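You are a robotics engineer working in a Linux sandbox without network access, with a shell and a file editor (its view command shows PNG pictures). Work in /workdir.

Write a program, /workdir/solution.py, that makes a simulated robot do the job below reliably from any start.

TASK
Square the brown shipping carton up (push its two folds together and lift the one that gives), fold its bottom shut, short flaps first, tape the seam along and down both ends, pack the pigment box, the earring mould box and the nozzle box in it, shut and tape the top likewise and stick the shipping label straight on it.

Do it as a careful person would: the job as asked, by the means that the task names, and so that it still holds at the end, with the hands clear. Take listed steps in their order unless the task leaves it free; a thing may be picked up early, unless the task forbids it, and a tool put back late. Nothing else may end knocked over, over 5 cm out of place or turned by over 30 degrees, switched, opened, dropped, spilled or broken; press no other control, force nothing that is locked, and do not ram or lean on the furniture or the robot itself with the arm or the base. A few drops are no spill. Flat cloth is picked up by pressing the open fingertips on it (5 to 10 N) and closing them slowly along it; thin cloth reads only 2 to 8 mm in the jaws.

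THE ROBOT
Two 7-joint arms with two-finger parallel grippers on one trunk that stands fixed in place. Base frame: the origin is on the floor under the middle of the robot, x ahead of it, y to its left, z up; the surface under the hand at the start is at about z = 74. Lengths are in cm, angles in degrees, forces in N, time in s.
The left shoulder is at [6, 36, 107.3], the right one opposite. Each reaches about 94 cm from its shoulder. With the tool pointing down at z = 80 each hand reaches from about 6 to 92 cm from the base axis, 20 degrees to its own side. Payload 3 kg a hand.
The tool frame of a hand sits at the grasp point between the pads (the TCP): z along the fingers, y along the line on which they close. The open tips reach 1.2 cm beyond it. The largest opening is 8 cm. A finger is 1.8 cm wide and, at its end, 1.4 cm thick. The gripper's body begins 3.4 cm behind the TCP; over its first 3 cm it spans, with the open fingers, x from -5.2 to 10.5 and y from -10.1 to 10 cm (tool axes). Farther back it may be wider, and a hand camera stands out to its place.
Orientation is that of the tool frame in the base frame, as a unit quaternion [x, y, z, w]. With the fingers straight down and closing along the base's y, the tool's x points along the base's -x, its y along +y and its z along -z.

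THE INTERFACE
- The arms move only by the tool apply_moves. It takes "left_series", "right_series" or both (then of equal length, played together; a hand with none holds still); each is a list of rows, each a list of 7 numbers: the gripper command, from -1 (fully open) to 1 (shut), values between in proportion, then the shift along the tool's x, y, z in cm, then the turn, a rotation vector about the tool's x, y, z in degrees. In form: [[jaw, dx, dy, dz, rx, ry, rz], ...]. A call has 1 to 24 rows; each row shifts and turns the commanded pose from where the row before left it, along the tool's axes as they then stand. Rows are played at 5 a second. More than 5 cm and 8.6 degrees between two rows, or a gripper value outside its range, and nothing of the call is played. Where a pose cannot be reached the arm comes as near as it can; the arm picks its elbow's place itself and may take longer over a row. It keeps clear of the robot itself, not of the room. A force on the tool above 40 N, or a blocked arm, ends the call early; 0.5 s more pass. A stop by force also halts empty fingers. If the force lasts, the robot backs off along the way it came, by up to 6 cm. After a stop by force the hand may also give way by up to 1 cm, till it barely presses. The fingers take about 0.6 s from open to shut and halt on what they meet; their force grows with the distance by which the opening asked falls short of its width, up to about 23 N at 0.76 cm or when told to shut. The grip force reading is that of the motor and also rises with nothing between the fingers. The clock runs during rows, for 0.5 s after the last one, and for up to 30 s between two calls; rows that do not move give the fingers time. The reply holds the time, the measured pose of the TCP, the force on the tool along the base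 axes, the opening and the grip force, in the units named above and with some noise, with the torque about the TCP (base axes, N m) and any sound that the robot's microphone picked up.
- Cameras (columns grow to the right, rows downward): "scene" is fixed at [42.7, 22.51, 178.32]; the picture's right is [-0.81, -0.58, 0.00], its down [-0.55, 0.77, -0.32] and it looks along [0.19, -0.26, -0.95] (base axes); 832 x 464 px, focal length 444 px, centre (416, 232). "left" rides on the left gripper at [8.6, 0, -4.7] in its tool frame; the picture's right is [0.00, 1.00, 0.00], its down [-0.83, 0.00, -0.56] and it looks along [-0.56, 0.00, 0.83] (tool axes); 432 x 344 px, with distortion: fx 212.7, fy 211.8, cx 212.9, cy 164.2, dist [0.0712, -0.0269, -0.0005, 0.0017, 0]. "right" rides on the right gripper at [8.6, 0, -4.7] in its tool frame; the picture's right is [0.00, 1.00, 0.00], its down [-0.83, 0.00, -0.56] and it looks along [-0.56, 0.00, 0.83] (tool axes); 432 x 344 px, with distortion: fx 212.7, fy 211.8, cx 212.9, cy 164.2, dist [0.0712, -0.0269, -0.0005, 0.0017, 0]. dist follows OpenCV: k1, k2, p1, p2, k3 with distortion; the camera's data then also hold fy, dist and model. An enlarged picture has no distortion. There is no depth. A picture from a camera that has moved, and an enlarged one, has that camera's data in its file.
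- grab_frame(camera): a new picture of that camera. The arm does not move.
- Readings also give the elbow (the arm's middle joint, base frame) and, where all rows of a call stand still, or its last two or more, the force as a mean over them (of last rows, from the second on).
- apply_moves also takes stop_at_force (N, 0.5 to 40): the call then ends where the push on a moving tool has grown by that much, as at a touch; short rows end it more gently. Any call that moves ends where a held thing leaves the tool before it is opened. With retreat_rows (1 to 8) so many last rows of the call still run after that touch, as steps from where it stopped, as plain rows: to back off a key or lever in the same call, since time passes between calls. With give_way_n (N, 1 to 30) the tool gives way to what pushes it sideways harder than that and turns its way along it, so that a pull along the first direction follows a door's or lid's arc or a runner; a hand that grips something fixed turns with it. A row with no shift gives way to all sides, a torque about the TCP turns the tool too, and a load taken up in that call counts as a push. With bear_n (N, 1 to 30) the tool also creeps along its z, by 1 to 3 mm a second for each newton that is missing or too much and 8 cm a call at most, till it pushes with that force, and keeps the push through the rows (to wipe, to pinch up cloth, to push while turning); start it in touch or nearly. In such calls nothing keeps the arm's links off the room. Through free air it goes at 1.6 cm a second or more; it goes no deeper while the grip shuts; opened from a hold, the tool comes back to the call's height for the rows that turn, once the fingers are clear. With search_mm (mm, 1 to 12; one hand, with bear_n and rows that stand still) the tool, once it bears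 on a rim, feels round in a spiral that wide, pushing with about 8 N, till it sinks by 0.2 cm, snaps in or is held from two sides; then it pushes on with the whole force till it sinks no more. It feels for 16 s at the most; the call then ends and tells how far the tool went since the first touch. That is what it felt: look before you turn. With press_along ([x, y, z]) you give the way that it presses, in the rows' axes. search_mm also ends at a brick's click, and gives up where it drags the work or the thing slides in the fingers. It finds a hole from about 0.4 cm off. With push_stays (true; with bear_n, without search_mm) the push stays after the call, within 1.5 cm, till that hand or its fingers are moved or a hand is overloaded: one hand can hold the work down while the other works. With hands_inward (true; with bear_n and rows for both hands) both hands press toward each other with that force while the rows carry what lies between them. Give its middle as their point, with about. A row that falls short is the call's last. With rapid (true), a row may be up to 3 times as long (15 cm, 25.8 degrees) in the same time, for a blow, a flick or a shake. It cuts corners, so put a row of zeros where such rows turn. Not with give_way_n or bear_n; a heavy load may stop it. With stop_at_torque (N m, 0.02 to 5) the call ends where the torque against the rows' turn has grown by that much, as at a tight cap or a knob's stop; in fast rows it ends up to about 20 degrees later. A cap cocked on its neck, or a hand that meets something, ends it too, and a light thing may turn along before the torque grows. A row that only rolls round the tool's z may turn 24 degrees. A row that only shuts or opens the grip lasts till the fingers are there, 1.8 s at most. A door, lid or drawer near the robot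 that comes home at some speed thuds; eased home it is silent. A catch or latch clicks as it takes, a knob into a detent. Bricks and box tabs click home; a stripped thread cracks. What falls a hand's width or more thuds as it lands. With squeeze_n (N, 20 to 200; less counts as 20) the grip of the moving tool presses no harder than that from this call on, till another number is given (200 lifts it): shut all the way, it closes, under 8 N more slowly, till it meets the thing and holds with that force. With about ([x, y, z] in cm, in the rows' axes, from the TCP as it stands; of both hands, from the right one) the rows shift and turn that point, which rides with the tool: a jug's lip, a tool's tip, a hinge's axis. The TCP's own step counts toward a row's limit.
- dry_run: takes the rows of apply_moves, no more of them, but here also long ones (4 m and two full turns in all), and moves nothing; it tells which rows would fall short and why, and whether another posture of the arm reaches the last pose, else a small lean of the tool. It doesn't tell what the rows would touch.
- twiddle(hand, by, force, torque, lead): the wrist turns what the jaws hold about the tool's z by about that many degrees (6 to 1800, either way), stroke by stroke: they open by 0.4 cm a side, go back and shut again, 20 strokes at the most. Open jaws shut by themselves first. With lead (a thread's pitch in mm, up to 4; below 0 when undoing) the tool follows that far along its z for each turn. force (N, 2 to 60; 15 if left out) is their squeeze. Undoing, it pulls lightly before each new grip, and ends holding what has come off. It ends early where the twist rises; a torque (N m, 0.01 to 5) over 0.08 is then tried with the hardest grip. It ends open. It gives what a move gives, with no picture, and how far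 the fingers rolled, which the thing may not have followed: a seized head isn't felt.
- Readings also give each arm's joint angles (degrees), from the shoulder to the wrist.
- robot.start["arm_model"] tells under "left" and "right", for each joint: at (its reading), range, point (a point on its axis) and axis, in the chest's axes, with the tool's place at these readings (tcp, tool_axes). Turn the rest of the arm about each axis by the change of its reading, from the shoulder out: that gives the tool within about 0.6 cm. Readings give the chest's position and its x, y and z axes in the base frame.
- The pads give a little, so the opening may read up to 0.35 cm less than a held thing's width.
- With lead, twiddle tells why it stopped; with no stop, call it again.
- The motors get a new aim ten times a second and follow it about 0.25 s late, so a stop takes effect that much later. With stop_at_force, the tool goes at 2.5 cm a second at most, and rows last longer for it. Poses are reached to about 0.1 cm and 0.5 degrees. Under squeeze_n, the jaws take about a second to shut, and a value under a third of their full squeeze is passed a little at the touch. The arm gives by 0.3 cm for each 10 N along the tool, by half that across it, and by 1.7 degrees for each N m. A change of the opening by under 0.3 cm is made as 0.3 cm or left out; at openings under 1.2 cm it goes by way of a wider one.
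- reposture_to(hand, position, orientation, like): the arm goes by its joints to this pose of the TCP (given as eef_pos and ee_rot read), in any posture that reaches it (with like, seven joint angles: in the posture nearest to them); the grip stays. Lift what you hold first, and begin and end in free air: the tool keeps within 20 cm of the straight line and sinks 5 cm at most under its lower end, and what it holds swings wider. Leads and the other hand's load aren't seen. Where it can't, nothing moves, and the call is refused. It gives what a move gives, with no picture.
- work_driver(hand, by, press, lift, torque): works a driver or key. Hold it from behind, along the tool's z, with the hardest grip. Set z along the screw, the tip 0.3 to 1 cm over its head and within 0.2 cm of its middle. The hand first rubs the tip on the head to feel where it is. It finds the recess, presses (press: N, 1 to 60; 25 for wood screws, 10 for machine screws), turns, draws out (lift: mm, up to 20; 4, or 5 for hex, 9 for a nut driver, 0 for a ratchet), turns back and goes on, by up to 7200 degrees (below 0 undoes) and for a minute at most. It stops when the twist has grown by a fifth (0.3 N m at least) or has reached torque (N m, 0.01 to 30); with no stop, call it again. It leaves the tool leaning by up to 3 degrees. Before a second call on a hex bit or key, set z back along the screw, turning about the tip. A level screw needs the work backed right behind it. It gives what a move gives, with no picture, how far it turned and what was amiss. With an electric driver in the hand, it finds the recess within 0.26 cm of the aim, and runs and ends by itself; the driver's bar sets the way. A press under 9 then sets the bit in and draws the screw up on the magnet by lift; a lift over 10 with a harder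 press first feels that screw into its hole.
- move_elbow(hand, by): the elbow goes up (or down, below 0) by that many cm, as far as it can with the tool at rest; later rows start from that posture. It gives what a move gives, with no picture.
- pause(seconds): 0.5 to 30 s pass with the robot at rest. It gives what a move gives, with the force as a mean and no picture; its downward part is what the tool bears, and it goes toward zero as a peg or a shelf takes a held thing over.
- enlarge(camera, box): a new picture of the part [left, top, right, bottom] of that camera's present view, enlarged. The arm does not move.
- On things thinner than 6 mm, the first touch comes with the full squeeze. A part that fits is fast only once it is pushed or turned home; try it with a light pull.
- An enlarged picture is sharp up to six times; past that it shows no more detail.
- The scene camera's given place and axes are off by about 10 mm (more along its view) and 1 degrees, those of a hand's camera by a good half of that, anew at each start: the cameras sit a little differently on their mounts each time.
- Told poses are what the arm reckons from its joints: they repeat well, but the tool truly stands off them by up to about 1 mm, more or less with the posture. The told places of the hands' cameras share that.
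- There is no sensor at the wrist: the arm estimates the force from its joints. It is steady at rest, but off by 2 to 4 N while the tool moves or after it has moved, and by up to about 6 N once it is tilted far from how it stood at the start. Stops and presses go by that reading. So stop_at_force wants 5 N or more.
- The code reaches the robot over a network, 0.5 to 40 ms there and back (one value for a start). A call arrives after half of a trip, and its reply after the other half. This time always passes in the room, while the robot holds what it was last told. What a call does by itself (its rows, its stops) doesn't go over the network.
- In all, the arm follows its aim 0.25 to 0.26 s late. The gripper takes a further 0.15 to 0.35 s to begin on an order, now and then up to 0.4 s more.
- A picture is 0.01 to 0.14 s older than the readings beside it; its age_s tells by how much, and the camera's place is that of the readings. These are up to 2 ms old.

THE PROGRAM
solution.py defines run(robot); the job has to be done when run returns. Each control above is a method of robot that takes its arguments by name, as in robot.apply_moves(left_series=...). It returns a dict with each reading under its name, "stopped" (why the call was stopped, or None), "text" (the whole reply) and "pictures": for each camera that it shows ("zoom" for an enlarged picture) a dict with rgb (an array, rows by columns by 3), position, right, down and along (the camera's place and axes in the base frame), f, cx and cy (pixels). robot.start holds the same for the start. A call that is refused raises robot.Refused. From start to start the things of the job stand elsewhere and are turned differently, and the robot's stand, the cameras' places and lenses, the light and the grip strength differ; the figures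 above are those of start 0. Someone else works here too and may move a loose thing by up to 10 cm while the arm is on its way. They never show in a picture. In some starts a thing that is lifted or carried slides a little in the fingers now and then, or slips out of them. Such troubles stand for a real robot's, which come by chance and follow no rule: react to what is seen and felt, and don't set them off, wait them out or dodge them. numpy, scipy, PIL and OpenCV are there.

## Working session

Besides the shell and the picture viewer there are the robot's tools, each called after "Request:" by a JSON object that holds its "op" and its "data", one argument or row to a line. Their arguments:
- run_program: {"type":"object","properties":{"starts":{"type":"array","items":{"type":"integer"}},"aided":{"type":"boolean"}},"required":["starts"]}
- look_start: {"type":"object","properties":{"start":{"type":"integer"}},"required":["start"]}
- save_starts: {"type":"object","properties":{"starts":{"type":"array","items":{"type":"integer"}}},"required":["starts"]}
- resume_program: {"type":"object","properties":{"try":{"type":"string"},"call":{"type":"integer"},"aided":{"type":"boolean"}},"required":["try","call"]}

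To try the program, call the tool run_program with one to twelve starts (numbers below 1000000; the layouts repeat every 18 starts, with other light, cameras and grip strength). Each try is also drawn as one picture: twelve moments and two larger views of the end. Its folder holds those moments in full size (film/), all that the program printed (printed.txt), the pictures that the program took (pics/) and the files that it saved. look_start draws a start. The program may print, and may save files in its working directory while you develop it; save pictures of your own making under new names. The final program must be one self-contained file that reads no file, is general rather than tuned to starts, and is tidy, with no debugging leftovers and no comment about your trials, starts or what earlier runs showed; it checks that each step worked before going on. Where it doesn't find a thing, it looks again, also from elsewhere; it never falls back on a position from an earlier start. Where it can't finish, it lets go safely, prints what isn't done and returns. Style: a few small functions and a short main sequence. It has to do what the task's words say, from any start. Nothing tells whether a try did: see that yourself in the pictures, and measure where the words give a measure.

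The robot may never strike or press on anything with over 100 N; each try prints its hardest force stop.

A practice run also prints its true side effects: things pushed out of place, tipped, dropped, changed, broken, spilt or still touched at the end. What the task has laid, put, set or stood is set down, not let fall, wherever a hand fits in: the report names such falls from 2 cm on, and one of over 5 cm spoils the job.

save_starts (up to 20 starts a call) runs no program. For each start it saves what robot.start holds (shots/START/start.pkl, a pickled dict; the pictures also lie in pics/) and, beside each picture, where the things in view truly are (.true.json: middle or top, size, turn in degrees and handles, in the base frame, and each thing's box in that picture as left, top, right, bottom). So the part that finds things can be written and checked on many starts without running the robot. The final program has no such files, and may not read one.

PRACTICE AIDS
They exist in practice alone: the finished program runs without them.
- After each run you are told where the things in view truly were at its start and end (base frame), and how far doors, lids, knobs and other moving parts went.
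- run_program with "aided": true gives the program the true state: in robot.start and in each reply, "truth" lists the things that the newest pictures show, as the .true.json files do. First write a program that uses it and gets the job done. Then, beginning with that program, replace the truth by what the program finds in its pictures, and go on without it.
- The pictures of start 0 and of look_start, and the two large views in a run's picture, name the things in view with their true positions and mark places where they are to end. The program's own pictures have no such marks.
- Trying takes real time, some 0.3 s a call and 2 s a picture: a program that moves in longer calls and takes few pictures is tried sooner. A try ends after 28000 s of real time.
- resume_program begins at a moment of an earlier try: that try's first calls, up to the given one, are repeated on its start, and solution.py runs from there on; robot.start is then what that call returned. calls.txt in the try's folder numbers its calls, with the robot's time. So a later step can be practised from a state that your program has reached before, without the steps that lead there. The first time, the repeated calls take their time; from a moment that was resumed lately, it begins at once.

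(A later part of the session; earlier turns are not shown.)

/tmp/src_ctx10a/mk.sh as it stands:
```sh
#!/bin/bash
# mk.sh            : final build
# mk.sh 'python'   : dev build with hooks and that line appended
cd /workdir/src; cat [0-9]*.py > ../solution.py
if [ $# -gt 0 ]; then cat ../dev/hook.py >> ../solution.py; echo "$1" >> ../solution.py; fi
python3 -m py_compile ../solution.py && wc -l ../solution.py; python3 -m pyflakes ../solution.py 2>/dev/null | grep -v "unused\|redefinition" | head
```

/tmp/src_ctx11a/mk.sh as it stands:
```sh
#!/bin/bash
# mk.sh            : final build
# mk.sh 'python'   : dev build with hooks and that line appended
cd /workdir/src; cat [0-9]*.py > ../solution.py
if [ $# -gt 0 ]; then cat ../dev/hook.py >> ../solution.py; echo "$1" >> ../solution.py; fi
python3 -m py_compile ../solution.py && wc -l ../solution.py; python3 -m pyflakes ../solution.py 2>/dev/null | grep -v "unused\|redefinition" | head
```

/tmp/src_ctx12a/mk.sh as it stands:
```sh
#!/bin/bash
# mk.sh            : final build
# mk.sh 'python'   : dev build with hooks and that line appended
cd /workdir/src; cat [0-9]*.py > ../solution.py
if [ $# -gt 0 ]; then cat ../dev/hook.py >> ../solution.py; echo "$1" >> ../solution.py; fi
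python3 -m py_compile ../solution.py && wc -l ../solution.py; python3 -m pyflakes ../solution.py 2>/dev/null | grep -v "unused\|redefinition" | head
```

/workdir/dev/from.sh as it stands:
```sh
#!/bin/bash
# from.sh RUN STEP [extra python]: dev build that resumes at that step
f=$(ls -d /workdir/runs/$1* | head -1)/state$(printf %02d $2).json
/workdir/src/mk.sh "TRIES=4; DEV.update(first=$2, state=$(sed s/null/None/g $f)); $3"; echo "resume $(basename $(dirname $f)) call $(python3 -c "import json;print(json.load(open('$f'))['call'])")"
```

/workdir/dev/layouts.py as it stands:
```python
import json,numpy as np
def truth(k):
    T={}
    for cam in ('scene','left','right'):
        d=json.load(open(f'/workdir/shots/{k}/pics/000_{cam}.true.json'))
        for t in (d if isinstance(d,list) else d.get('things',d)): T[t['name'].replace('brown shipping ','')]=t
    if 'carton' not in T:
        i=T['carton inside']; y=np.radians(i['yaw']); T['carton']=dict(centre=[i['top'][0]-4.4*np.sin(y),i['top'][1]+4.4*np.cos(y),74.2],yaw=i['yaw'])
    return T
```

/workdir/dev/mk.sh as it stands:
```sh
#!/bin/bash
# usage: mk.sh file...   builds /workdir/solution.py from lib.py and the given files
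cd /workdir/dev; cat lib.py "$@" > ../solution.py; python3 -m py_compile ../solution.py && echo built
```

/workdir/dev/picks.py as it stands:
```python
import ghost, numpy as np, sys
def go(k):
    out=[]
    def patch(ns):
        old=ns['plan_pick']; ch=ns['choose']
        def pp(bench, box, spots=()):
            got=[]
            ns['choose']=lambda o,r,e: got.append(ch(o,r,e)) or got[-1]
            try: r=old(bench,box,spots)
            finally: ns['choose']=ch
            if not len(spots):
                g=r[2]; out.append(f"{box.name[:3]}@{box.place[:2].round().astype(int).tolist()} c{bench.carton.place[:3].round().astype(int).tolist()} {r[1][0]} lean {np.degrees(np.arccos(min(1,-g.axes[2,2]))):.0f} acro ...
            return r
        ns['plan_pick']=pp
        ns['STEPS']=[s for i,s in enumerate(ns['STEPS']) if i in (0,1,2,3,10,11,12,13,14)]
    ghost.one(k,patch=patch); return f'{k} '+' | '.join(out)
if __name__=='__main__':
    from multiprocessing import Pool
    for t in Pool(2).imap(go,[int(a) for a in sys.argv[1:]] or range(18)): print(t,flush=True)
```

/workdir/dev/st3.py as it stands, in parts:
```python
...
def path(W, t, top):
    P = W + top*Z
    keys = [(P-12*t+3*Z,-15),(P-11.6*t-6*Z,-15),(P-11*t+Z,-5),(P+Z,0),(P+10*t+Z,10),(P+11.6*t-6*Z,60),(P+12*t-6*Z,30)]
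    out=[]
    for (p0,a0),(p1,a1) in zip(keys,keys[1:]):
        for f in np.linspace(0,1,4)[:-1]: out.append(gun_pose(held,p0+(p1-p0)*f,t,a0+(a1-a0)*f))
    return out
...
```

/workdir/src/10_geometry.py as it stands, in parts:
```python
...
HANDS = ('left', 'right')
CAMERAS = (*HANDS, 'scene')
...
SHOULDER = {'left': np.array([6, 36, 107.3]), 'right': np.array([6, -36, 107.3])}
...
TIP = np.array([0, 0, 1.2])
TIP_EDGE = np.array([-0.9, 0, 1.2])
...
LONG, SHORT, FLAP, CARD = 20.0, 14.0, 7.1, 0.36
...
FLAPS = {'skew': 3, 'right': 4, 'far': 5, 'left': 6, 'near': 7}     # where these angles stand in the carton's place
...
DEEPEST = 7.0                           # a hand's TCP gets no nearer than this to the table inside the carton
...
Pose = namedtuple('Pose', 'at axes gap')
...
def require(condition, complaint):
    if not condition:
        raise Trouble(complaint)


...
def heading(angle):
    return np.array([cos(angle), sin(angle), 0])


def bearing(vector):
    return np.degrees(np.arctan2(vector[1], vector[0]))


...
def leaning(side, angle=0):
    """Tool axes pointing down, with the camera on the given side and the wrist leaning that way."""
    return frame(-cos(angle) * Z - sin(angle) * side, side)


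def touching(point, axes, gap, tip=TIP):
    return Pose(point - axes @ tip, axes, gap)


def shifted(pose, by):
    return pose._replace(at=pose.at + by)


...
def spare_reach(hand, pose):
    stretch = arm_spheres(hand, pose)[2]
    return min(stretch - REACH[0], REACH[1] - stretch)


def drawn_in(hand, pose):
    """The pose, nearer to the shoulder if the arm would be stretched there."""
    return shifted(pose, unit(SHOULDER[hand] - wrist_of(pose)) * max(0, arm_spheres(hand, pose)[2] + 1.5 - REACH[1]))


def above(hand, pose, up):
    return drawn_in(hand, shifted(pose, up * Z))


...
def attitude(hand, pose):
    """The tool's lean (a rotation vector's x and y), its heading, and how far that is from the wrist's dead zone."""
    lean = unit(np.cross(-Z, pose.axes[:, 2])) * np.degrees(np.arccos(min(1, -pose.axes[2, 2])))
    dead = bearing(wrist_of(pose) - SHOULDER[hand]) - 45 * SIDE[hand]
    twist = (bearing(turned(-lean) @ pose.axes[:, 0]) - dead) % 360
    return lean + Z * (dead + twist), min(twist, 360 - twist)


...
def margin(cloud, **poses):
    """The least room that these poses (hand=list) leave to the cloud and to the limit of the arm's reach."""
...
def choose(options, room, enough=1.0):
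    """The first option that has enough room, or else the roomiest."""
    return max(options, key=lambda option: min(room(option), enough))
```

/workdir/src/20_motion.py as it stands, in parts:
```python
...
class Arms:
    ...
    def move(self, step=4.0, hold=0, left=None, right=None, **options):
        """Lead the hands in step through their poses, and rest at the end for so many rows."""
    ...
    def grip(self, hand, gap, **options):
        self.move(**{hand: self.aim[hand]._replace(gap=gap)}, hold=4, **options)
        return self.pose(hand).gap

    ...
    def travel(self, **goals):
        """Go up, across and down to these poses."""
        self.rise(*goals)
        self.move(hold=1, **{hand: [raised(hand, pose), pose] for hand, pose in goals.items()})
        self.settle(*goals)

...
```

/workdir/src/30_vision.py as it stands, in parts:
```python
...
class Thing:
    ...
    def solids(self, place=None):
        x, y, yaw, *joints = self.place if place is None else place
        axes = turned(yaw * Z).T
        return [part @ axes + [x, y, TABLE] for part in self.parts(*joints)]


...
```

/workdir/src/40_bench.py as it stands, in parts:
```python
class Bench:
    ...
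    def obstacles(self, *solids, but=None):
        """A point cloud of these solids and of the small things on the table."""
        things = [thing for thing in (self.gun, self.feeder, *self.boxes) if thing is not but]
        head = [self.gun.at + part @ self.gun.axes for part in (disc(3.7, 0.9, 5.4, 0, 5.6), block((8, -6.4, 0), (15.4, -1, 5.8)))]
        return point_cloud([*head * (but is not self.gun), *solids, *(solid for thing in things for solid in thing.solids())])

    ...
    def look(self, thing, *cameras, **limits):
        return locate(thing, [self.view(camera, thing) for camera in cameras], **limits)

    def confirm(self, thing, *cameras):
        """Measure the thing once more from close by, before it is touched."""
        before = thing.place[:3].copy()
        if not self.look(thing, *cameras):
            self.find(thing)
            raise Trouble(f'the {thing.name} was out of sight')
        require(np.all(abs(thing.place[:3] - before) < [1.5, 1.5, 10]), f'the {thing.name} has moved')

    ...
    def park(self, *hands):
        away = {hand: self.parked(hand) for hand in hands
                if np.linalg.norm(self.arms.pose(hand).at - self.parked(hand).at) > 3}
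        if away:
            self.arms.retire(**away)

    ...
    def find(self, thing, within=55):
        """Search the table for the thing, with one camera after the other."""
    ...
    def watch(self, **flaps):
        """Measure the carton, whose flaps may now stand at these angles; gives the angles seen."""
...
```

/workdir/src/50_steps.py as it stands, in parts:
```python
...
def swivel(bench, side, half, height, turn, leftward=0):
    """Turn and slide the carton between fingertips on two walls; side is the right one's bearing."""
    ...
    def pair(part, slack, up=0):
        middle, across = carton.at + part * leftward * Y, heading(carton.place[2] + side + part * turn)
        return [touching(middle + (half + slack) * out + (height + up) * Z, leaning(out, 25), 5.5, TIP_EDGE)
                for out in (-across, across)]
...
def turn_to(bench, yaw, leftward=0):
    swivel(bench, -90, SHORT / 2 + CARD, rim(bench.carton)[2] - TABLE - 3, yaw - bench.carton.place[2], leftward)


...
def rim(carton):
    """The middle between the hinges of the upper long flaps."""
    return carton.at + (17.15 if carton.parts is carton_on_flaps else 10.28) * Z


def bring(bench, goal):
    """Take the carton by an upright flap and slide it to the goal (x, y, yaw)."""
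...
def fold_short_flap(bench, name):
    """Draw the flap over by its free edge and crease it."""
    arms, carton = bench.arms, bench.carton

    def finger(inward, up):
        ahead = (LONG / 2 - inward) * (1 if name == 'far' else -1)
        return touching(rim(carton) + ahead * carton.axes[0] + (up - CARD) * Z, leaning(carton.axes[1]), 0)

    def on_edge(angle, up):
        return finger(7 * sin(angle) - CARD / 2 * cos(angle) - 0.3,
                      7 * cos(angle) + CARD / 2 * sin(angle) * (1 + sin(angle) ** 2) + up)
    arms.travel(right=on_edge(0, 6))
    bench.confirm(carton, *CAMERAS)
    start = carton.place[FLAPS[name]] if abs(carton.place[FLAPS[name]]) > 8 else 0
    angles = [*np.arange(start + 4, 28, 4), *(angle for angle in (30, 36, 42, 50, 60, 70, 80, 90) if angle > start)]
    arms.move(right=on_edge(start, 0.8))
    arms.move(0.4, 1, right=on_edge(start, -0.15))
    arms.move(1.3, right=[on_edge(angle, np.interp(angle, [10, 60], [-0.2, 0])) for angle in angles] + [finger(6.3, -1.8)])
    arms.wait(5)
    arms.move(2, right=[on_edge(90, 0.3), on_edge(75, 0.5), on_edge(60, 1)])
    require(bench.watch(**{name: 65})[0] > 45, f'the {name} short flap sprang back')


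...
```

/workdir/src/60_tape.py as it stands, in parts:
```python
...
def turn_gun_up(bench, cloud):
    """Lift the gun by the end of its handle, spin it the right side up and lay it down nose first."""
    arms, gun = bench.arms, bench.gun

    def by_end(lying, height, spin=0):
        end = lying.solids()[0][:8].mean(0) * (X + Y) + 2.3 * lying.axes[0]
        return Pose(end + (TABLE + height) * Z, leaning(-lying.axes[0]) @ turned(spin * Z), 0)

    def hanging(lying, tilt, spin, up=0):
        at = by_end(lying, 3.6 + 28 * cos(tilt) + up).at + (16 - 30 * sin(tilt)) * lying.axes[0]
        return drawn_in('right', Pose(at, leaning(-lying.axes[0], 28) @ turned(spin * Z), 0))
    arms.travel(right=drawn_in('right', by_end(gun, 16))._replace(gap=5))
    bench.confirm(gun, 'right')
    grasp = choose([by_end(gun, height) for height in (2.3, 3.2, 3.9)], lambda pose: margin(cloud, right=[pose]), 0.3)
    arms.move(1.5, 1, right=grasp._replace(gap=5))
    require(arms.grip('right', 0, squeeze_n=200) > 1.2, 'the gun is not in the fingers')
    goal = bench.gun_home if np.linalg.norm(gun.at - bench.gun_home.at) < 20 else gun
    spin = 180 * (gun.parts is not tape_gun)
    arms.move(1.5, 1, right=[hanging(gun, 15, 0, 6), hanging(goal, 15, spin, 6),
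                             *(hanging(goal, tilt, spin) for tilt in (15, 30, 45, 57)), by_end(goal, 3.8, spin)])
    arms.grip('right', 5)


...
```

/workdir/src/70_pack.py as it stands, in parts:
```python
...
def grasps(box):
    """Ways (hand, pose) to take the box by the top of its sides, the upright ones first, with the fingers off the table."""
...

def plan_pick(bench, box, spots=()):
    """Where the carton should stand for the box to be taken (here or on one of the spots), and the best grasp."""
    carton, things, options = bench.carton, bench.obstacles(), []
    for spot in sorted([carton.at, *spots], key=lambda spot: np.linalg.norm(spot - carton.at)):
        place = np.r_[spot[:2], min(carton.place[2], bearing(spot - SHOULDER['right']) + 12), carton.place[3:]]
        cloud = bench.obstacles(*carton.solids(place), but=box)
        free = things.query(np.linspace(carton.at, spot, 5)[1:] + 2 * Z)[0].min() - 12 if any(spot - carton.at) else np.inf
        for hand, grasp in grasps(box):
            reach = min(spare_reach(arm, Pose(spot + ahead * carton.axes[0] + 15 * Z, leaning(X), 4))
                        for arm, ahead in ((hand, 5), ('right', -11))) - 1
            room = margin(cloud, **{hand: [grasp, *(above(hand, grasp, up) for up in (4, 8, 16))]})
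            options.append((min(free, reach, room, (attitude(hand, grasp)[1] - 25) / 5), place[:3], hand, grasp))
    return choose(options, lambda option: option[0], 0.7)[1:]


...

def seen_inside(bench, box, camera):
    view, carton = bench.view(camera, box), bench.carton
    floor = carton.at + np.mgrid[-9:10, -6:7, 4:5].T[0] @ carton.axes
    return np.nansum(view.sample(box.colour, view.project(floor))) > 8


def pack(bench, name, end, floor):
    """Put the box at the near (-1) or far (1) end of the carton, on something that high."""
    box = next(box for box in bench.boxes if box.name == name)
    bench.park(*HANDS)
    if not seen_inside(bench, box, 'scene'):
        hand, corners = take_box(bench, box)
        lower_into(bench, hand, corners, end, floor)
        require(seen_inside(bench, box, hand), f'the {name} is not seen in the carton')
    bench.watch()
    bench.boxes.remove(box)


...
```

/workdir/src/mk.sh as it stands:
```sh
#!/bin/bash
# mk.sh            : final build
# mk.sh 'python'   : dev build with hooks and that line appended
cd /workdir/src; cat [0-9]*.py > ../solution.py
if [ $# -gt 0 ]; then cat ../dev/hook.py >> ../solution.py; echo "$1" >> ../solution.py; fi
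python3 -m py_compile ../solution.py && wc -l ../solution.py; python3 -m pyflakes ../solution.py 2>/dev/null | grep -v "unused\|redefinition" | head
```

View /tmp/a.png

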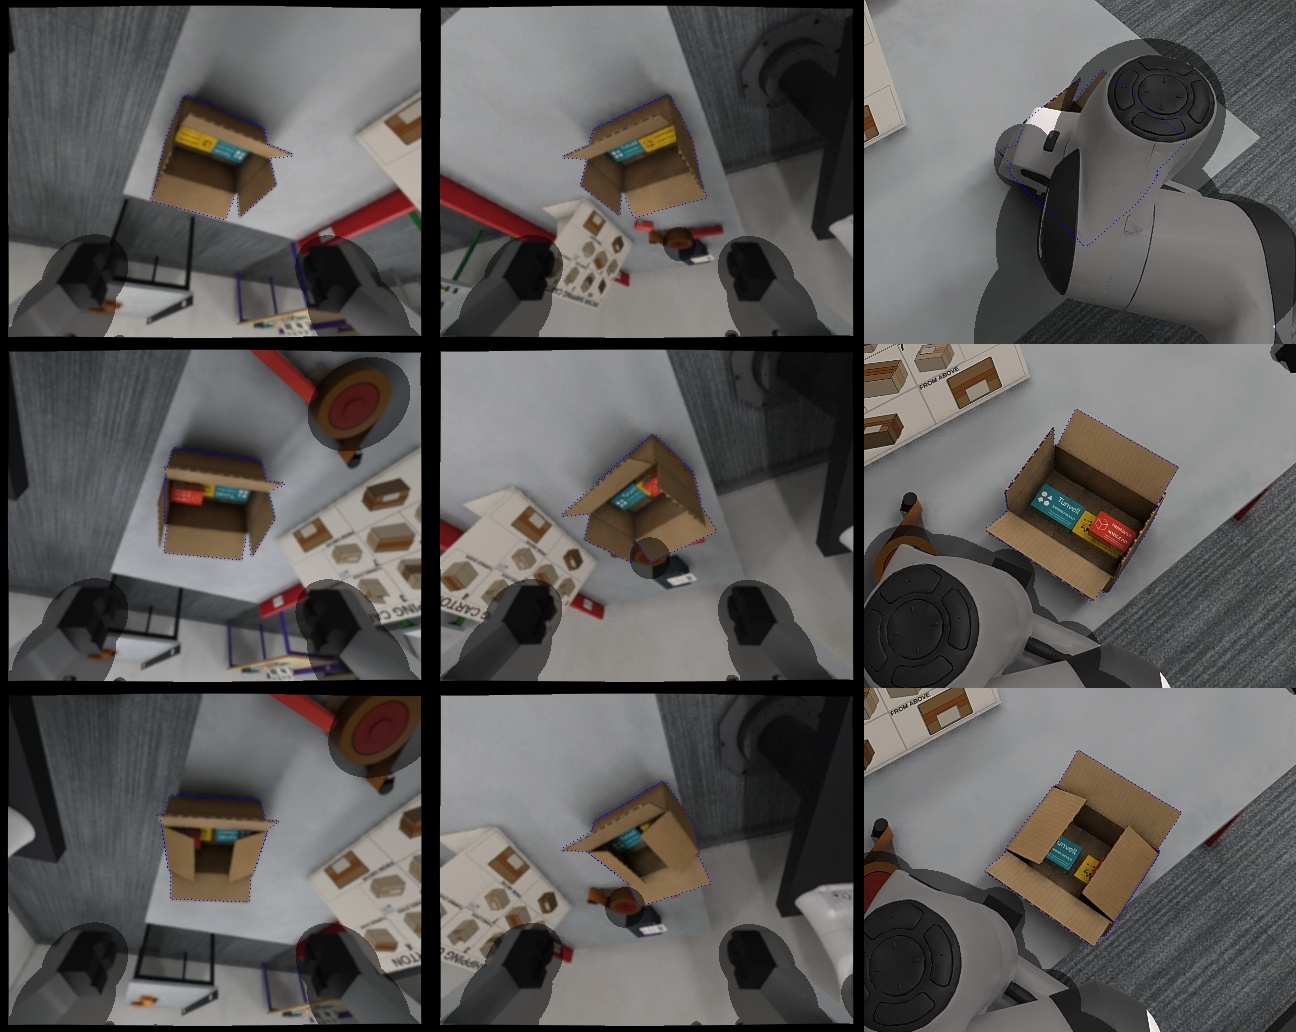

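```bash
cd /workdir; cat > /tmp/e.py <<'E'
import sys; sys.path.insert(0,'dev'); from ed import sub
s=open('src/70_pack.py').read()
a=s.index('def plan_pick('); b=s.index('def seen_inside(')
s=s[:a]+'''def drags(box):
    """Ways (hand, pose) to put the fingertips on top of a box that is too far off to be gripped."""
    for hand in HANDS:
        axes = leaning(heading(bearing(box.at - SHOULDER[hand])), -35)
        yield hand, touching(box.at + (box.parts()[0][:, 2].max() - 0.3) * Z, axes, 1, TIP_EDGE)


def plan_reach(bench, box, ways, spots=()):
    """Where the carton should stand (here or on one of the spots) for a hand to get at the box, and the best way."""
    carton, things, options = bench.carton, bench.obstacles(), []
    for spot in sorted([carton.at, *spots], key=lambda spot: np.linalg.norm(spot - carton.at)):
        place = np.r_[spot[:2], min(carton.place[2], bearing(spot - SHOULDER['right']) + 12), carton.place[3:]]
        cloud = bench.obstacles(*carton.solids(place), but=box)
        free = things.query(np.linspace(carton.at, spot, 5)[1:] + 2 * Z)[0].min() - 12 if any(spot - carton.at) else np.inf
        for hand, pose in ways(box):
            reach = min(spare_reach(arm, Pose(spot + ahead * carton.axes[0] + 15 * Z, leaning(X), 4))
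                        for arm, ahead in ((hand, 5), ('right', -11))) - 1
            room = margin(cloud, **{hand: [pose, *(above(hand, pose, up) for up in (4, 8, 16))]})
            options.append((min(free, reach, room, (attitude(hand, pose)[1] - 25) / 5), place[:3], hand, pose))
    return choose(options, lambda option: option[0], 0.7)[1:]


def reach_for(bench, box, ways):
    """Move the carton aside if need be and bring a hand to the box in one of these ways; gives the way taken."""
    arms = bench.arms
    spots = [bench.first_middle + [dx, dy, 0] for dx in (-3, 1) for dy in range(-20, 21, 5)]
    bring(bench, plan_reach(bench, box, ways, spots)[0])
    hand, planned = plan_reach(bench, box, ways)[1:]
    bench.park(*set(HANDS) - {hand})
    arms.travel(**{hand: above(hand, planned, 11)})
    bench.confirm(box, hand)
    pose = min((pose for _, pose in ways(box)), key=lambda pose: np.linalg.norm(pose.axes - planned.axes))
    arms.move(**{hand: [above(hand, pose, 8), shifted(pose, 2 * Z)]})
    arms.move(0.7, 1, **{hand: pose})
    return hand, pose


def take_box(bench, box):
    """Grip the box; gives the hand, and how far the box hangs below its TCP."""
    bench.look(box, 'scene')
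    if max(itertools.starmap(spare_reach, grasps(box))) < 0.3:
        hand, pose = reach_for(bench, box, drags)
        pull = 6 * heading(bearing(SHOULDER[hand] - box.at))
        bench.arms.move(0.7, **{hand: [shifted(pose, pull), shifted(pose, pull + 2 * Z)]})
        bench.find(box)
    hand, grasp = reach_for(bench, box, grasps)
    require(bench.arms.grip(hand, 0, squeeze_n=20) > 2, f'the {box.name} is not in the fingers')
    return hand, np.max((box.solids()[0] - grasp.at) @ grasp.axes[:, 2])


def lower_into(bench, hand, end, height):
    """Set the held box down at one end of the carton, with the TCP at that height or as low as the hand gets."""
    arms, carton = bench.arms, bench.carton

    def inside(ahead, up, gap=0):
        return Pose(carton.at + end * ahead * carton.axes[0] + up * Z, leaning(-end * carton.axes[0]), gap)
    arms.travel(**{hand: inside(2.5, 30)})
    bench.look(carton, *CAMERAS)
    width = arms.pose(hand).gap
    require(width > 2, 'the box has slipped out')
    arms.move(3, **{hand: [inside(2.5, 26), inside(2.5, 11)]})
    arms.move(0.7, 2, **{hand: [inside(4.7, 9.5), inside(4.7, max(DEEPEST, height))]})
    arms.grip(hand, width + 1.2)
    arms.move(2, 1, **{hand: [inside(2.5, up, width + 1.2) for up in (10, 24)]})


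'''+s[b:]
open('src/70_pack.py','w').write(s)
sub('70', '''        hand, corners = take_box(bench, box)
        lower_into(bench, hand, corners, end, floor)''', '''        hand, hang = take_box(bench, box)
        lower_into(bench, hand, end, floor + hang)''')
sub('70', '''    bench.watch()
    bench.boxes.remove(box)''', '''    bench.watch(far=0, near=0)
    bench.boxes.remove(box)''')
sub('50', '''    start = carton.place[FLAPS[name]] if abs(carton.place[FLAPS[name]]) > 8 else 0
    angles = [*np.arange(start + 4, 28, 4), *(angle for angle in (30, 36, 42, 50, 60, 70, 80, 90) if angle > start)]
''', '''    start = carton.place[FLAPS[name]] = carton.place[FLAPS[name]] * (carton.place[FLAPS[name]] < -8)
    angles = [*np.arange(start + 4, 28, 4), 30, 36, 42, 50, 60, 70, 80, 90]
''')
sub('50', "[0] > 45, f'the {name} short", "[0] > 25, f'the {name} short")
sub('60', "drawn_in('right', by_end(gun, 16))._replace(gap=5)", "above('right', by_end(gun, 0), 16)._replace(gap=5)")
E
python3 /tmp/e.py; sed -n '/== 20/,$p' runs/101_start1/log.txt | cut -c1-170; grep -n "swivel\|label\|bend" runs/101_start1/joints.txt | tail -22
```

```text
== 20 put the tape gun back call 552 t 905
  L69 tape gu q1.00 [44 12 -5] err [ 0.17  0.04 -0.84] 
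== 21 take the label call 556 t 912
  L70 carton q0.91 [ 45 -24  38  90  86  86  83  84] err [ 0.01 -0.03 -0.51] 
   . 562 swivel:777 r[ 3 -4  0]
   . 563 swivel:777 l[-4  3  1] r[ 3 -6  0]
  L71 carton q0.93 [ 38 -14  27  90  86  84  83  85] err [0.1  0.08 0.14] 
  L72 label f q0.73 [43 33 12] err [ 0.75 -0.08 -0.35] 
  L73 label q1.00 [39 33 12] err [ 0.13 -0.06  0.29] 
   . 580 take_label:1303 l[-5  0  2]
   . 581 take_label:1304 l[-2 -2  4]
   . 582 grip:264 l[ 1 -1 13]
  L74 label q0.28 [39 33 12] err [  3.83 -19.46  12.29] 
== 22 stick the label on call 587 t 966
  L75 carton q0.92 [ 38 -14  27  90  84  84  83  85] err [0.08 0.05 0.08] 
Trying to stick the label on: the left wrist does not get into place
  L76 carton q0.92 [ 38 -14  27  90  83  83  83  85] err [0.09 0.03 0.04] 
  L77 carton q0.93 [ 38 -14  27  90  83  83  83  85] err [ 0.08  0.04 -0.01] 
Trying to stick the label on: the left wrist does not get into place
  L78 carton q0.91 [ 38 -14  27  90  84  84  83  85] err [0.09 0.03 0.09] 
  L79 carton q0.93 [ 38 -14  27  90  84  84  83  85] err [0.08 0.06 0.07] 
Trying to stick the label on: the left wrist does not get into place
  L80 carton q0.91 [ 38 -14  27  90  83  83  83  84] err [0.07 0.07 0.05] 
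  L81 carton q0.93 [ 38 -14  27  90  83  84  83  85] err [0.1  0.03 0.07] 
Trying to stick the label on: the left wrist does not get into place
FAILED stick the label on
114:184 swivel:777 80 22 -19 131 9 4 6 | 64 18 -61 134 40 61 -158 |
115:185 swivel:778 95 4 -36 136 -8 15 19 | 71 3 -71 128 22 70 -145 |
174:262 swivel:776 -83 -26 148 129 42 5 -17 | 7 11 -6 133 24 54 -149 |
175:263 swivel:777 -97 -28 150 119 65 26 -83 | 7 -1 -6 153 42 38 -130 |
176:264 swivel:778 -80 -14 130 126 49 31 -71 | 2 -15 -9 150 27 53 -120 |
313:483 swivel:776 34 33 19 125 7 0 -33 | 54 24 -56 142 61 52 -156 |
314:484 swivel:777 70 33 -9 123 18 -1 -5 | 52 29 -51 132 51 59 -166 |
315:485 swivel:778 83 17 -22 132 11 7 0 | 58 18 -63 129 36 67 -157 |
373:561 swivel:776 25 36 27 118 -80 13 69 | 6 19 -6 133 29 47 -152 |
374:562 swivel:777 11 30 24 131 -87 -1 54 | 13 16 2 138 41 37 -137 |
375:563 swivel:777 9 29 23 132 -86 -3 50 | 14 16 3 139 43 35 -136 |
376:564 swivel:778 -41 19 77 149 -48 7 12 | 12 3 0 139 33 48 -127 |
386:578 take_label:1301 5 -9 33 158 -51 75 16 | -31 -46 0 157 0 68 -31 |
387:580 take_label:1303 7 16 32 155 -62 76 40 | -31 -46 0 157 0 68 -31 |
388:581 take_label:1304 5 15 30 153 -64 76 37 | -31 -46 0 157 0 68 -31 |
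390:583 take_label:1306 5 -7 31 156 -53 76 16 | -31 -46 0 157 0 68 -31 |
391:584 take_label:1306 5 -11 31 156 -52 76 12 | -31 -46 0 157 0 68 -31 |
392:585 take_label:1307 6 -17 29 155 -50 78 5 | -31 -46 0 157 0 68 -31 |
397:594 stick_label:1324 35 -19 -5 131 11 65 -79 | 59 -32 -55 129 -12 75 -104 |
408:611 stick_label:1324 35 -19 -5 131 12 65 -79 | 58 -31 -55 129 -10 75 -105 |
419:628 stick_label:1324 35 -19 -5 130 12 65 -79 | 57 -31 -54 129 -10 75 -105 |
430:645 stick_label:1324 35 -19 -5 130 11 65 -79 | 58 -31 -55 129 -10 75 -105 |
```

```bash
cd /workdir; cat > /tmp/e.py <<'E'
import sys; sys.path.insert(0,'dev'); from ed import sub
sub('50', '''def swivel(bench, side, half, height, turn, leftward=0):''', '''def swivel(bench, side, half, height, turn, slide=np.zeros(3)):''')
sub('50', "carton.at + part * leftward * Y,", "carton.at + part * slide,")
sub('50', "if abs(turn) + leftward > 5:", "if abs(turn) > 5 or np.linalg.norm(slide) > 2:")
sub('50', "pair(part, -0.15) for part", "pair(part, -0.45 if any(slide) else -0.15) for part")
sub('50', "carton.place[1:3] += leftward, turn", "carton.place[:3] += *slide[:2], turn")
sub('50', '''def turn_to(bench, yaw, leftward=0):''', '''def turn_to(bench, yaw, slide=np.zeros(3)):''')
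sub('50', "yaw - bench.carton.place[2], leftward)", "yaw - bench.carton.place[2], slide)")
sub('70', '''    leftward = choose(range(0, 17, 2), lambda by: np.linalg.norm((carton.at + by * Y - SHOULDER['right'])[:2]), 46)
    turn_to(bench, min(carton.place[2], 18 + leftward / 2), leftward)
''', '''    turn_to(bench, min(carton.place[2], 18), np.maximum(LABELLING - carton.at, 0))
''')
sub('10', "LABEL = (9.5, 6)\n", "LABEL = (9.5, 6)\nLABELLING = [51, -19, 0]                # the least x and y of a carton that the left hand can label\n")
E
python3 /tmp/e.py; dev/from.sh 101_start1/ 21; cd dev; sed -i "s/plan_pick/plan_reach/g; s/def pp(bench, box, spots=())/def pp(bench, box, ways, spots=())/; s/old(bench,box,spots)/old(bench,box,ways,spots)/" picks.py; OMP_NUM_THREADS=1 python3 ghost.py 1 6 | cut -c1-250
```

```text
resume L001.jpg call 
== 1 calls 428 rows 2881 0:[36,-17,-73] 1:[39,-29,-73] 2:[36,-22,90] 3:[43,-22,18] 8:[42,-22,45] 10:[42,-22,5] 12:[39,-9,5] 15:[45,-24,18] 19:[44,-24,40] 21:[51,-19,18]
   0 lookout:658: SHORT r -2.2 [  8 -61  10 173   9  67 -22]; limit r4 1.0
   22 bend_left_wrist:1290: J7l 1.2; limit l7 1.2
   22 stick_label:1342: J7l 9.0
   22 stick_label:1344: J7l 17.4
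   22 stick_label:1345: HANDS 1.6
   22 stick_label:1346: HANDS 1.1
   22 stick_label:1349: HANDS 1.7; J7l 14.2
   22 stick_label:1350: J7l 14.3; wall 2.7
   23 watch:684<check_label: wall 2.7
== 6 calls 404 rows 2948 0:[67,-24,-100] 2:[67,-25,90] 3:[63,-19,16] 8:[62,-20,16] 12:[63,-41,7] 14:[63,-46,2] 15:[63,-19,16] 19:[62,-20,16]
   1 square_up:746: l~tape 0.1
   2 flip:812: J7l 6.8; J7r 13.3
   2 flip:814: J7l 7.5; J7r 14.2
   2 flip:815: J7l 9.0; J7r 16.0
   2 flip:816: J7l 9.5; J7r 16.3
   2 flip:817: J7l 1.0; J7r 2.5; limit l7 1.0; SHORT l -1.0 [  7  40  21  86  87  66 118]; limit r7 2.5
   12 take_box:1239: rarm~carton -1.5 l6
   12 reach_for:1228: SHORT r -2.3 [13 94 -4  9  4 56 79]
   12 reach_for:1229: SHORT r -3.3 [13 83 -2 32  2 45 79]
   12 lower_into:1252: SHORT r -58.0 [  5  98  -7   7  14 141  42]; limit r4 1.0; limit r2 1.0; rarm~carton -4.2 l7
   12 lower_into:1256: SHORT r -52.5 [ -20   98   -8    7   43  166 -161]; limit r2 1.0; rarm~carton -3.5 l7
   12 lower_into:1257: SHORT r -48.8 [ -29   98  -11    7   46  157 -162]; limit r2 1.0
   12 lower_into:1259: SHORT r -51.3 [ -25   98  -11    7   49  161 -158]; limit r2 1.0; rarm~carton -0.4 l7
   12 watch:684<pack: rarm~carton -1.8 l7
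   14 lower_into:1252: J7r 15.5
   14 lower_into:1256: J7r 13.7sed: can't read /workdir/runs/101_start1/L001.jpg/state21.json: Not a directory
  File "../solution.py", line 1520
    TRIES=4; DEV.update(first=21, state=); 
                                  ^^^^^^
SyntaxError: expected argument value expression
Traceback (most recent call last):
  File "<string>", line 1, in <module>
    import json;print(json.load(open('/workdir/runs/101_start1/L001.jpg/state21.json'))['call'])
                                ~~~~^^^^^^^^^^^^^^^^^^^^^^^^^^^^^^^^^^^^^^^^^^^^^^^^^^
NotADirectoryError: [Errno 20] Not a directory: '/workdir/runs/101_start1/L001.jpg/state21.json'
```

```bash
cd /workdir; cat > /tmp/e.py <<'E'
import sys; sys.path.insert(0,'dev'); from ed import sub
sub('70', "pull = 6 * heading", "pull = 5.5 * heading")
sub('70', "        bench.find(box)\n", "        box.place[:2] += pull[:2]\n        bench.find(box)\n")
E
python3 /tmp/e.py; (cd dev; OMP_NUM_THREADS=1 python3 ghost.py 6 | grep -v flip| cut -c1-250); dev/from.sh 101_start1 21
```

```text
== 6 calls 399 rows 2944 0:[67,-24,-100] 2:[67,-25,90] 3:[63,-19,16] 8:[62,-20,16] 12:[63,-41,7] 14:[63,-46,2] 15:[63,-19,16] 19:[62,-20,16]
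   1 square_up:746: l~tape 0.1
   12 take_box:1239: rarm~carton -1.4 l6
   12 lower_into:1253: J7r 16.2
   12 lower_into:1257: J7r 15.7
   14 lower_into:1253: J7r 15.5
   14 lower_into:1257: J7r 13.7
1521 ../solution.py
resume 101_start1 call 556
```

Request:
{"op": "resume_program", "data": {
  "try": "101_start1",
  "call": 556,
  "aided": true
}}

```text
start 1: the program ran to its end; ended at 1080 s after 93 calls; force stops 0; side effects: pigment box was let fall 2 cm into its place; earring mould box was let fall 3 cm into its place; picture: runs/102_start1/film.png
truly, at the start (base frame, cm): pigment box middle [60.6, -15.7, 75.7], turned -90.0 degrees; brown shipping carton inside top [31.6, -18.5, 81.3], turned -73.0 degrees; earring mould box middle [62.2, -27.9, 75.5], turned -140.0 degrees; nozzle box middle [56.8, -7.1, 75.4], turned -175.0 degrees; shipping label middle [39.1, 32.7, 81.5], turned -78.0 degrees; brown shipping carton back wall middle [40.1, -30.5, 75.1], turned to 178.0 degrees (shut 90.0, open 0.0); brown shipping carton back top flap middle [48.3, -27.9, 75.1], turned to 0.0 degrees (shut 90.0, open 0.0); red tape gun middle [44.1, 11.6, 76.9], turned -4.0 degrees; brown shipping carton back bottom flap middle [31.8, -33.1, 75.1], turned to 0.0 degrees (shut 90.0, open 0.0); brown shipping carton front top flap middle [44.1, -14.6, 74.2], turned to 0.0 degrees (shut 90.0, open 0.0); brown shipping carton left top flap middle [42.8, -11.8, 74.8], turned to 0.0 degrees (shut 90.0, open 0.0); brown shipping carton left wall middle [35.0, -14.3, 74.8], turned to 2.0 degrees (shut 90.0, open 0.0); brown shipping carton front bottom flap middle [27.6, -19.8, 74.2], turned to 0.0 degrees (shut 90.0, open 0.0); brown shipping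 carton left bottom flap middle [27.1, -16.8, 74.8], turned to 0.0 degrees (shut 90.0, open 0.0); leaflet middle [79.0, -15.9, 87.3], turned -91.0 degrees; label feeder middle [42.6, 33.5, 77.7], turned -78.0 degrees
truly, at the end (base frame, cm): brown shipping carton middle [46.2, -11.3, 79.2], turned 19.0 degrees; shipping label middle [49.5, -14.8, 84.5], turned 109.0 degrees; label feeder middle [42.6, 33.5, 77.7], turned -78.0 degrees; brown shipping carton left top flap middle [42.2, -20.3, 83.9], turned to 89.9 degrees (shut 90.0, open 0.0); brown shipping carton back top flap middle [49.6, -21.6, 84.3], turned to 90.2 degrees (shut 90.0, open 0.0); brown shipping carton left wall middle [38.8, -21.4, 79.2], turned to 89.9 degrees (shut 90.0, open 0.0); brown shipping carton back wall middle [50.8, -24.9, 79.2], turned to 90.1 degrees (shut 90.0, open 0.0)
truly, parts that move: brown shipping carton back wall turns from 90 (shut) to 0 (open) degrees: 178 at the start, 45 to 178 on the way, 90.1 at the end; brown shipping carton back top flap turns from 90 (shut) to 0 (open) degrees: 0 at the start, -96 to 91 on the way, 90.2 at the end; brown shipping carton back bottom flap turns from 90 (shut) to 0 (open) degrees: 0 at the start, -95.3 to 90.7 on the way, 90 at the end; brown shipping carton front top flap turns from 90 (shut) to 0 (open) degrees: 0 at the start, -94.8 to 90.3 on the way, 90.3 at the end; brown shipping carton left top flap turns from 90 (shut) to 0 (open) degrees: 0 at the start, 0 to 109.4 on the way, 89.9 at the end; brown shipping carton left wall turns from 90 (shut) to 0 (open) degrees: 2 at the start, 2 to 135 on the way, 89.9 at the end; brown shipping carton front bottom flap turns from 90 (shut) to 0 (open) degrees: 0 at the start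, -95.4 to 90.3 on the way, 90 at the end; brown shipping carton left bottom flap turns from 90 (shut) to 0 (open) degrees: 0 at the start, 0 to 111.4 on the way, 89.7 at the end
Trying to stick the label on: a hand could not get where it had to
FINISHED 644
```

```bash
cd /workdir; cut -c1-250 runs/102_start1/log.txt; grep -n "swivel\|label\|bend" runs/102_start1/joints.txt | tail -32
```

```text
== 21 take the label call 556 t 912
  L1 carton q0.92 [ 45 -24  38  90  86  90  83  85] err [-0.01 -0.04 -0.55] 
   . 562 swivel:782 l[-6 10  1] r[  5 -12   0]
   . 563 swivel:782 l[-6 11  1] r[  4 -12   1]
  L2 carton q0.99 [ 43 -22  19  90  80  91  81  85] err [ 0.06  0.06 -0.23] 
  L3 label f q0.73 [43 33 12] err [ 0.74 -0.08 -0.38] 
  L4 label q1.00 [39 33 12] err [ 0.14 -0.08  0.27] 
   . 582 grip:269 l[-2  2 12]
  L5 label q0.28 [39 33 12] err [  3.84 -19.48  12.27] 
== 22 stick the label on call 587 t 964
  L6 carton q1.00 [ 43 -22  19  90  79  91  79  85] err [ 0.07  0.05 -0.24] 
  L7 carton q0.96 [ 43 -22  19  90  73  91  77  85] err [ 0.02  0.08 -0.22] 
   . 600 stick_label:1346  right hand out of reach, approached as far as the arm can: row 9 (row 9: joint 4 at its end (1 is at the shoulder); short by 2.3 cm and 0.0 degrees)
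Trying to stick the label on: a hand could not get where it had to
  L8 carton q0.98 [ 48 -18  19  90  78  92  79  85] err [ 0.09 -0.1  -0.46] 
  L9 carton q0.98 [ 48 -18  19  90  79  92  80  84] err [ 0.08 -0.07 -0.45] 
  L10 carton q0.92 [ 48 -18  18  90  75  92  77  83] err [ 0.08 -0.02 -0.52] 
   . 626 stick_label:1347 r[-8 -6 22]
   . 627 grip:269 r[-7 -5 21]
   . 628 stick_label:1350 r[-7 -5 21]
   . 629 stick_label:1351 r[-7 -6 20]
   . 631 stick_label:1352 r[-1  0  6]
== 23 see it sit straight call 632 t 1057
  L11 carton q0.98 [ 49 -18  18  90  78  92  78  85] err [-0.02 -0.08 -0.72] 
  L12 label q0.99 [ 50 -15  19] err [ 0.01 -0.07 -0.01] 
FINISHED 644
2:561 swivel:781 24 36 28 118 -79 13 68 | 6 19 -6 133 29 47 -152 |
3:562 swivel:782 2 45 40 117 -65 12 20 | 8 19 -3 133 40 40 -140 |
4:563 swivel:782 -1 47 42 116 -62 13 13 | 8 19 -2 133 41 40 -138 |
5:564 swivel:783 -19 36 61 127 -51 20 5 | 6 7 -6 132 32 52 -130 |
15:578 take_label:1318 6 -10 33 158 -51 75 16 | -31 -46 0 157 0 68 -31 |
16:580 take_label:1320 7 16 32 155 -62 76 39 | -31 -46 0 157 0 68 -31 |
17:581 take_label:1321 6 15 30 153 -64 76 36 | -31 -46 0 157 0 68 -31 |
19:583 take_label:1323 5 -7 31 156 -53 76 16 | -31 -46 0 157 0 68 -31 |
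20:584 take_label:1323 6 -11 30 156 -52 76 12 | -31 -46 0 157 0 68 -31 |
21:585 take_label:1324 6 -17 29 155 -50 78 5 | -31 -46 0 157 0 68 -31 |
26:594 stick_label:1341 22 -12 12 124 15 61 -67 | 45 -22 -56 125 -4 74 -114 |
28:596 stick_label:1343 -28 90 74 120 -47 9 -173 | 45 -22 -56 124 -4 75 -114 |
29:599 stick_label:1345 -23 84 65 117 -55 1 -175 | 45 -22 -56 124 -4 75 -114 |
30:600 stick_label:1346 -23 84 65 117 -55 1 -175 | -50 -75 62 173 88 83 -102 |
43:619 stick_label:1341 17 -15 13 127 16 60 -61 | 49 -9 -58 117 6 74 -118 |
45:621 stick_label:1343 43 29 -10 112 99 64 101 | 49 -9 -58 117 6 74 -118 |
46:624 stick_label:1345 47 34 -12 110 103 56 85 | 49 -9 -58 117 6 74 -118 |
47:625 stick_label:1346 47 34 -12 110 103 56 85 | 129 -17 -96 164 26 -14 -51 |
48:626 stick_label:1347 47 34 -12 110 103 56 85 | 145 -19 -111 163 27 -19 -52 |
50:628 stick_label:1350 44 35 -13 105 97 58 91 | 145 -19 -111 162 27 -19 -53 |
51:629 stick_label:1351 38 2 -23 135 79 65 92 | 145 -19 -111 162 27 -19 -53 |
52:630 stick_label:1352 38 3 -23 134 79 65 92 | 148 -20 -115 158 26 -14 -53 |
53:631 stick_label:1352 38 3 -23 134 79 65 92 | 156 -20 -123 153 27 -12 -54 |
54:632 stick_label:1352 38 3 -23 134 79 65 92 | 160 -20 -128 149 26 -8 -54 |
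```

```bash
cd /workdir; cat > /tmp/e.py <<'E'
import sys; sys.path.insert(0,'dev'); from ed import sub
sub('50', '''def swivel(bench, side, half, height, turn, slide=np.zeros(3)):
    """Turn and slide the carton''', '''def swivel(bench, side, half, height, turn):
    """Turn the carton''')
sub('50', '''        middle, across = carton.at + part * slide, heading(carton.place[2] + side + part * turn)
        return [touching(middle + (half''', '''        across = heading(carton.place[2] + side + part * turn)
        return [touching(carton.at + (half''')
sub('50', "if abs(turn) > 5 or np.linalg.norm(slide) > 2:", "if abs(turn) > 5:")
sub('50', "pair(part, -0.45 if any(slide) else -0.15) for part", "pair(part, -0.15) for part")
sub('50', "carton.place[:3] += *slide[:2], turn", "carton.place[2] += turn")
sub('50', '''def turn_to(bench, yaw, slide=np.zeros(3)):''', '''def turn_to(bench, yaw):''')
sub('50', "yaw - bench.carton.place[2], slide)", "yaw - bench.carton.place[2])")
sub('70', '''    turn_to(bench, min(carton.place[2], 18), np.maximum(LABELLING - carton.at, 0))
''', '''    push_out(bench)
    turn_to(bench, min(carton.place[2], 18))
''')
sub('70', '''def take_label(bench):''', '''def push_out(bench):
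    """Push the shut carton away from the robot if the arms would be cramped in labelling it."""
    arms, carton = bench.arms, bench.carton
    by = 54 - np.linalg.norm((carton.at - SHOULDER['right'])[:2])

    def behind(ahead, up):
        return touching(rim(carton) + (ahead - LONG / 2 - CARD) * carton.axes[0] + up * Z, leaning(carton.axes[0]), 8, TIP + 0.9 * X)
    if by > 5:
        arms.travel(left=behind(-2, 10))
        bench.confirm(carton, *CAMERAS)
        arms.move(1.5, left=[behind(-2, -2.5), behind(by, -2.5), behind(by - 2, 3)])
        carton.place[:2] += by * carton.axes[0, :2]
        bench.watch()


def take_label(bench):''')
sub('10', "LABELLING = [51, -19, 0]                # the least x and y of a carton that the left hand can label\n", "")
E
python3 /tmp/e.py; (cd dev; OMP_NUM_THREADS=1 python3 ghost.py 1 17 | grep -v flip| cut -c1-250); dev/from.sh 101_start1 21
```

```text
== 1 calls 434 rows 2925 0:[36,-17,-73] 1:[39,-29,-73] 2:[36,-22,90] 3:[43,-22,18] 8:[42,-22,45] 10:[42,-22,5] 12:[39,-9,5] 15:[45,-24,18] 19:[44,-24,40] 21:[55,-15,18]
   0 lookout:657: SHORT r -2.2 [  8 -61  10 173   9  67 -22]; limit r4 1.0
   21 push_out:1307: links 1.4 l7-hub
   22 bend_left_wrist:1290: J7l 1.1; limit l7 1.1
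   22 stick_label:1358: J7l 7.8
   22 stick_label:1360: J7l 11.4
   22 stick_label:1361: HANDS 1.6
   22 stick_label:1362: HANDS 1.1
   22 stick_label:1365: HANDS 1.7; J7l 8.6
   22 stick_label:1366: J7l 8.7; wall 2.5
   23 watch:683<check_label: wall 2.5
== 17 calls 402 rows 2797 0:[44,3,-83] 1:[45,-9,-83] 2:[49,-12,90] 3:[50,-12,18] 8:[49,-13,39] 10:[49,-13,17] 15:[52,-16,18] 19:[51,-17,34] 21:[51,-17,18]
   5 fold_short_flap:932: J7r 17.0
   5 fold_short_flap:936: J7r 16.9
   5 fold_short_flap:937: J7r 17.4
1536 ../solution.py
resume 101_start1 call 556
```

Request:
{"op": "resume_program", "data": {
  "try": "101_start1",
  "call": 556,
  "aided": true
}}

```text
start 1: the program ran to its end; ended at 1044 s after 79 calls; force stops 0; side effects: pigment box was let fall 2 cm into its place; earring mould box was let fall 3 cm into its place; picture: runs/103_start1/film.png
truly, at the start (base frame, cm): pigment box middle [60.6, -15.7, 75.7], turned -90.0 degrees; brown shipping carton inside top [31.6, -18.5, 81.3], turned -73.0 degrees; earring mould box middle [62.2, -27.9, 75.5], turned -140.0 degrees; nozzle box middle [56.8, -7.1, 75.4], turned -175.0 degrees; shipping label middle [39.1, 32.7, 81.5], turned -78.0 degrees; brown shipping carton back wall middle [40.1, -30.5, 75.1], turned to 178.0 degrees (shut 90.0, open 0.0); brown shipping carton back top flap middle [48.3, -27.9, 75.1], turned to 0.0 degrees (shut 90.0, open 0.0); red tape gun middle [44.1, 11.6, 76.9], turned -4.0 degrees; brown shipping carton back bottom flap middle [31.8, -33.1, 75.1], turned to 0.0 degrees (shut 90.0, open 0.0); brown shipping carton front top flap middle [44.1, -14.6, 74.2], turned to 0.0 degrees (shut 90.0, open 0.0); brown shipping carton left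 top flap middle [42.8, -11.8, 74.8], turned to 0.0 degrees (shut 90.0, open 0.0); brown shipping carton left wall middle [35.0, -14.3, 74.8], turned to 2.0 degrees (shut 90.0, open 0.0); brown shipping carton front bottom flap middle [27.6, -19.8, 74.2], turned to 0.0 degrees (shut 90.0, open 0.0); brown shipping carton left bottom flap middle [27.1, -16.8, 74.8], turned to 0.0 degrees (shut 90.0, open 0.0); leaflet middle [79.0, -15.9, 87.3], turned -91.0 degrees; label feeder middle [42.6, 33.5, 77.7], turned -78.0 degrees
truly, at the end (base frame, cm): brown shipping carton middle [52.9, -9.0, 79.2], turned 18.0 degrees; shipping label middle [57.1, -11.7, 84.5], turned 111.0 degrees; label feeder middle [42.6, 33.5, 77.7], turned -78.0 degrees
truly, parts that move: brown shipping carton back wall turns from 90 (shut) to 0 (open) degrees: 178 at the start, 90.1 to 178 on the way, 90.1 at the end; brown shipping carton back top flap turns from 90 (shut) to 0 (open) degrees: 0 at the start, 0 to 90.3 on the way, 90.2 at the end; brown shipping carton back bottom flap turns from 90 (shut) to 0 (open) degrees: 0 at the start, 0 to 90 on the way, 90 at the end; brown shipping carton front top flap turns from 90 (shut) to 0 (open) degrees: 0 at the start, 0 to 90.3 on the way, 90.3 at the end; brown shipping carton left top flap turns from 90 (shut) to 0 (open) degrees: 0 at the start, 0 to 90 on the way, 89.9 at the end; brown shipping carton left wall turns from 90 (shut) to 0 (open) degrees: 2 at the start, 2 to 89.9 on the way, 89.9 at the end; brown shipping carton front bottom flap turns from 90 (shut) to 0 (open) degrees: 0 at the start, 0 to 0 on the way, 0 at the end; brown shipping carton left bottom flap turns from 90 (shut) to 0 (open) degrees: 0 at the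 start, 0 to 0 on the way, 0 at the end
FINISHED 630
```

```bash
cd /workdir; cut -c1-250 runs/103_start1/log.txt; grep -n "push_out\|label\|bend" runs/103_start1/joints.txt | tail -22
```

```text
== 21 take the label call 556 t 912
  L1 carton q0.85 [ 45 -24  39  90  87  90  86  91] err [ 0.01 -0.11  0.27] 
  L2 carton q0.92 [ 55 -16  39  90  83  91  83  90] err [ 0.11 -0.01 -0.35] 
  L3 carton q0.88 [ 55 -16  39  90  84  81  84  89] err [ 0.03 -0.02 -0.29] 
  L4 carton q0.93 [ 55 -16  18  90  79  82  82  89] err [ 0.1  -0.02 -0.33] 
  L5 label f q0.73 [43 33 12] err [ 0.75 -0.09 -0.35] 
   . 589 reposture:283 l[-3  0  4]
   . 590 take_label:1333 l[-3 -2  3]
  L6 label q1.00 [39 33 12] err [ 0.14 -0.08  0.26] 
   . 594 grip:268 l[10  0  7]
  L7 label q0.07 [39 33 12] err [  4.44 -19.38  11.26] 
== 22 stick the label on call 599 t 979
  L8 carton q0.93 [ 55 -16  18  90  79  83  81  89] err [ 0.09 -0.02 -0.27] 
  L9 carton q0.86 [ 55 -16  18  90  76  82  77  89] err [ 0.09  0.02 -0.13] 
   . 613 stick_label:1362 r[-6 -4 16]
   . 614 grip:268 r[-4 -3 16]
   . 615 stick_label:1365 r[-4 -3 16]
   . 616 stick_label:1366 r[-4 -3 16]
== 23 see it sit straight call 619 t 1026
  L10 carton q0.90 [ 55 -16  18  90  78  84  81  89] err [ 0.09 -0.07 -0.47] 
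  L11 label q1.00 [ 57 -12  20] err [ 0.01 -0.06 -0.89] 
FINISHED 630
3:562 push_out:1309 28 49 38 82 -33 59 -66 | -31 -46 0 157 0 68 -31 |
21:590 take_label:1333 5 -9 33 158 -51 75 16 | -31 -46 0 157 0 68 -31 |
22:592 take_label:1335 7 16 32 155 -62 76 40 | -31 -46 0 157 0 68 -31 |
23:593 take_label:1336 5 15 30 153 -64 76 36 | -31 -46 0 157 0 68 -31 |
25:595 take_label:1338 5 -8 31 156 -53 75 16 | -31 -46 0 157 0 68 -31 |
26:596 take_label:1338 5 -11 31 156 -52 76 12 | -31 -46 0 157 0 68 -31 |
27:597 take_label:1339 6 -17 29 155 -50 77 5 | -31 -46 0 157 0 68 -31 |
32:606 stick_label:1356 14 -15 16 128 15 58 -50 | 30 8 -41 103 20 78 -124 |
34:608 stick_label:1358 43 36 -17 101 95 71 106 | 30 7 -41 104 20 78 -124 |
35:611 stick_label:1360 44 41 -16 100 98 63 91 | 30 7 -41 104 20 78 -124 |
36:612 stick_label:1361 44 41 -16 100 98 63 91 | 63 11 -25 141 89 11 -100 |
37:613 stick_label:1362 44 41 -16 100 98 62 91 | 63 15 -24 138 97 11 -106 |
39:615 stick_label:1365 42 43 -19 93 94 66 96 | 63 16 -24 138 97 11 -106 |
40:616 stick_label:1366 36 14 -28 121 77 75 94 | 63 16 -24 138 97 11 -107 |
41:617 stick_label:1367 36 14 -28 121 77 75 94 | 63 18 -26 135 89 14 -99 |
42:618 stick_label:1367 36 14 -28 121 77 75 94 | 60 21 -25 131 86 15 -96 |
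43:619 stick_label:1367 36 14 -28 121 77 75 94 | 61 23 -28 127 81 18 -91 |
```

```bash
cd /workdir; src/mk.sh "TRIES=4"
```

```text
1536 ../solution.py
```

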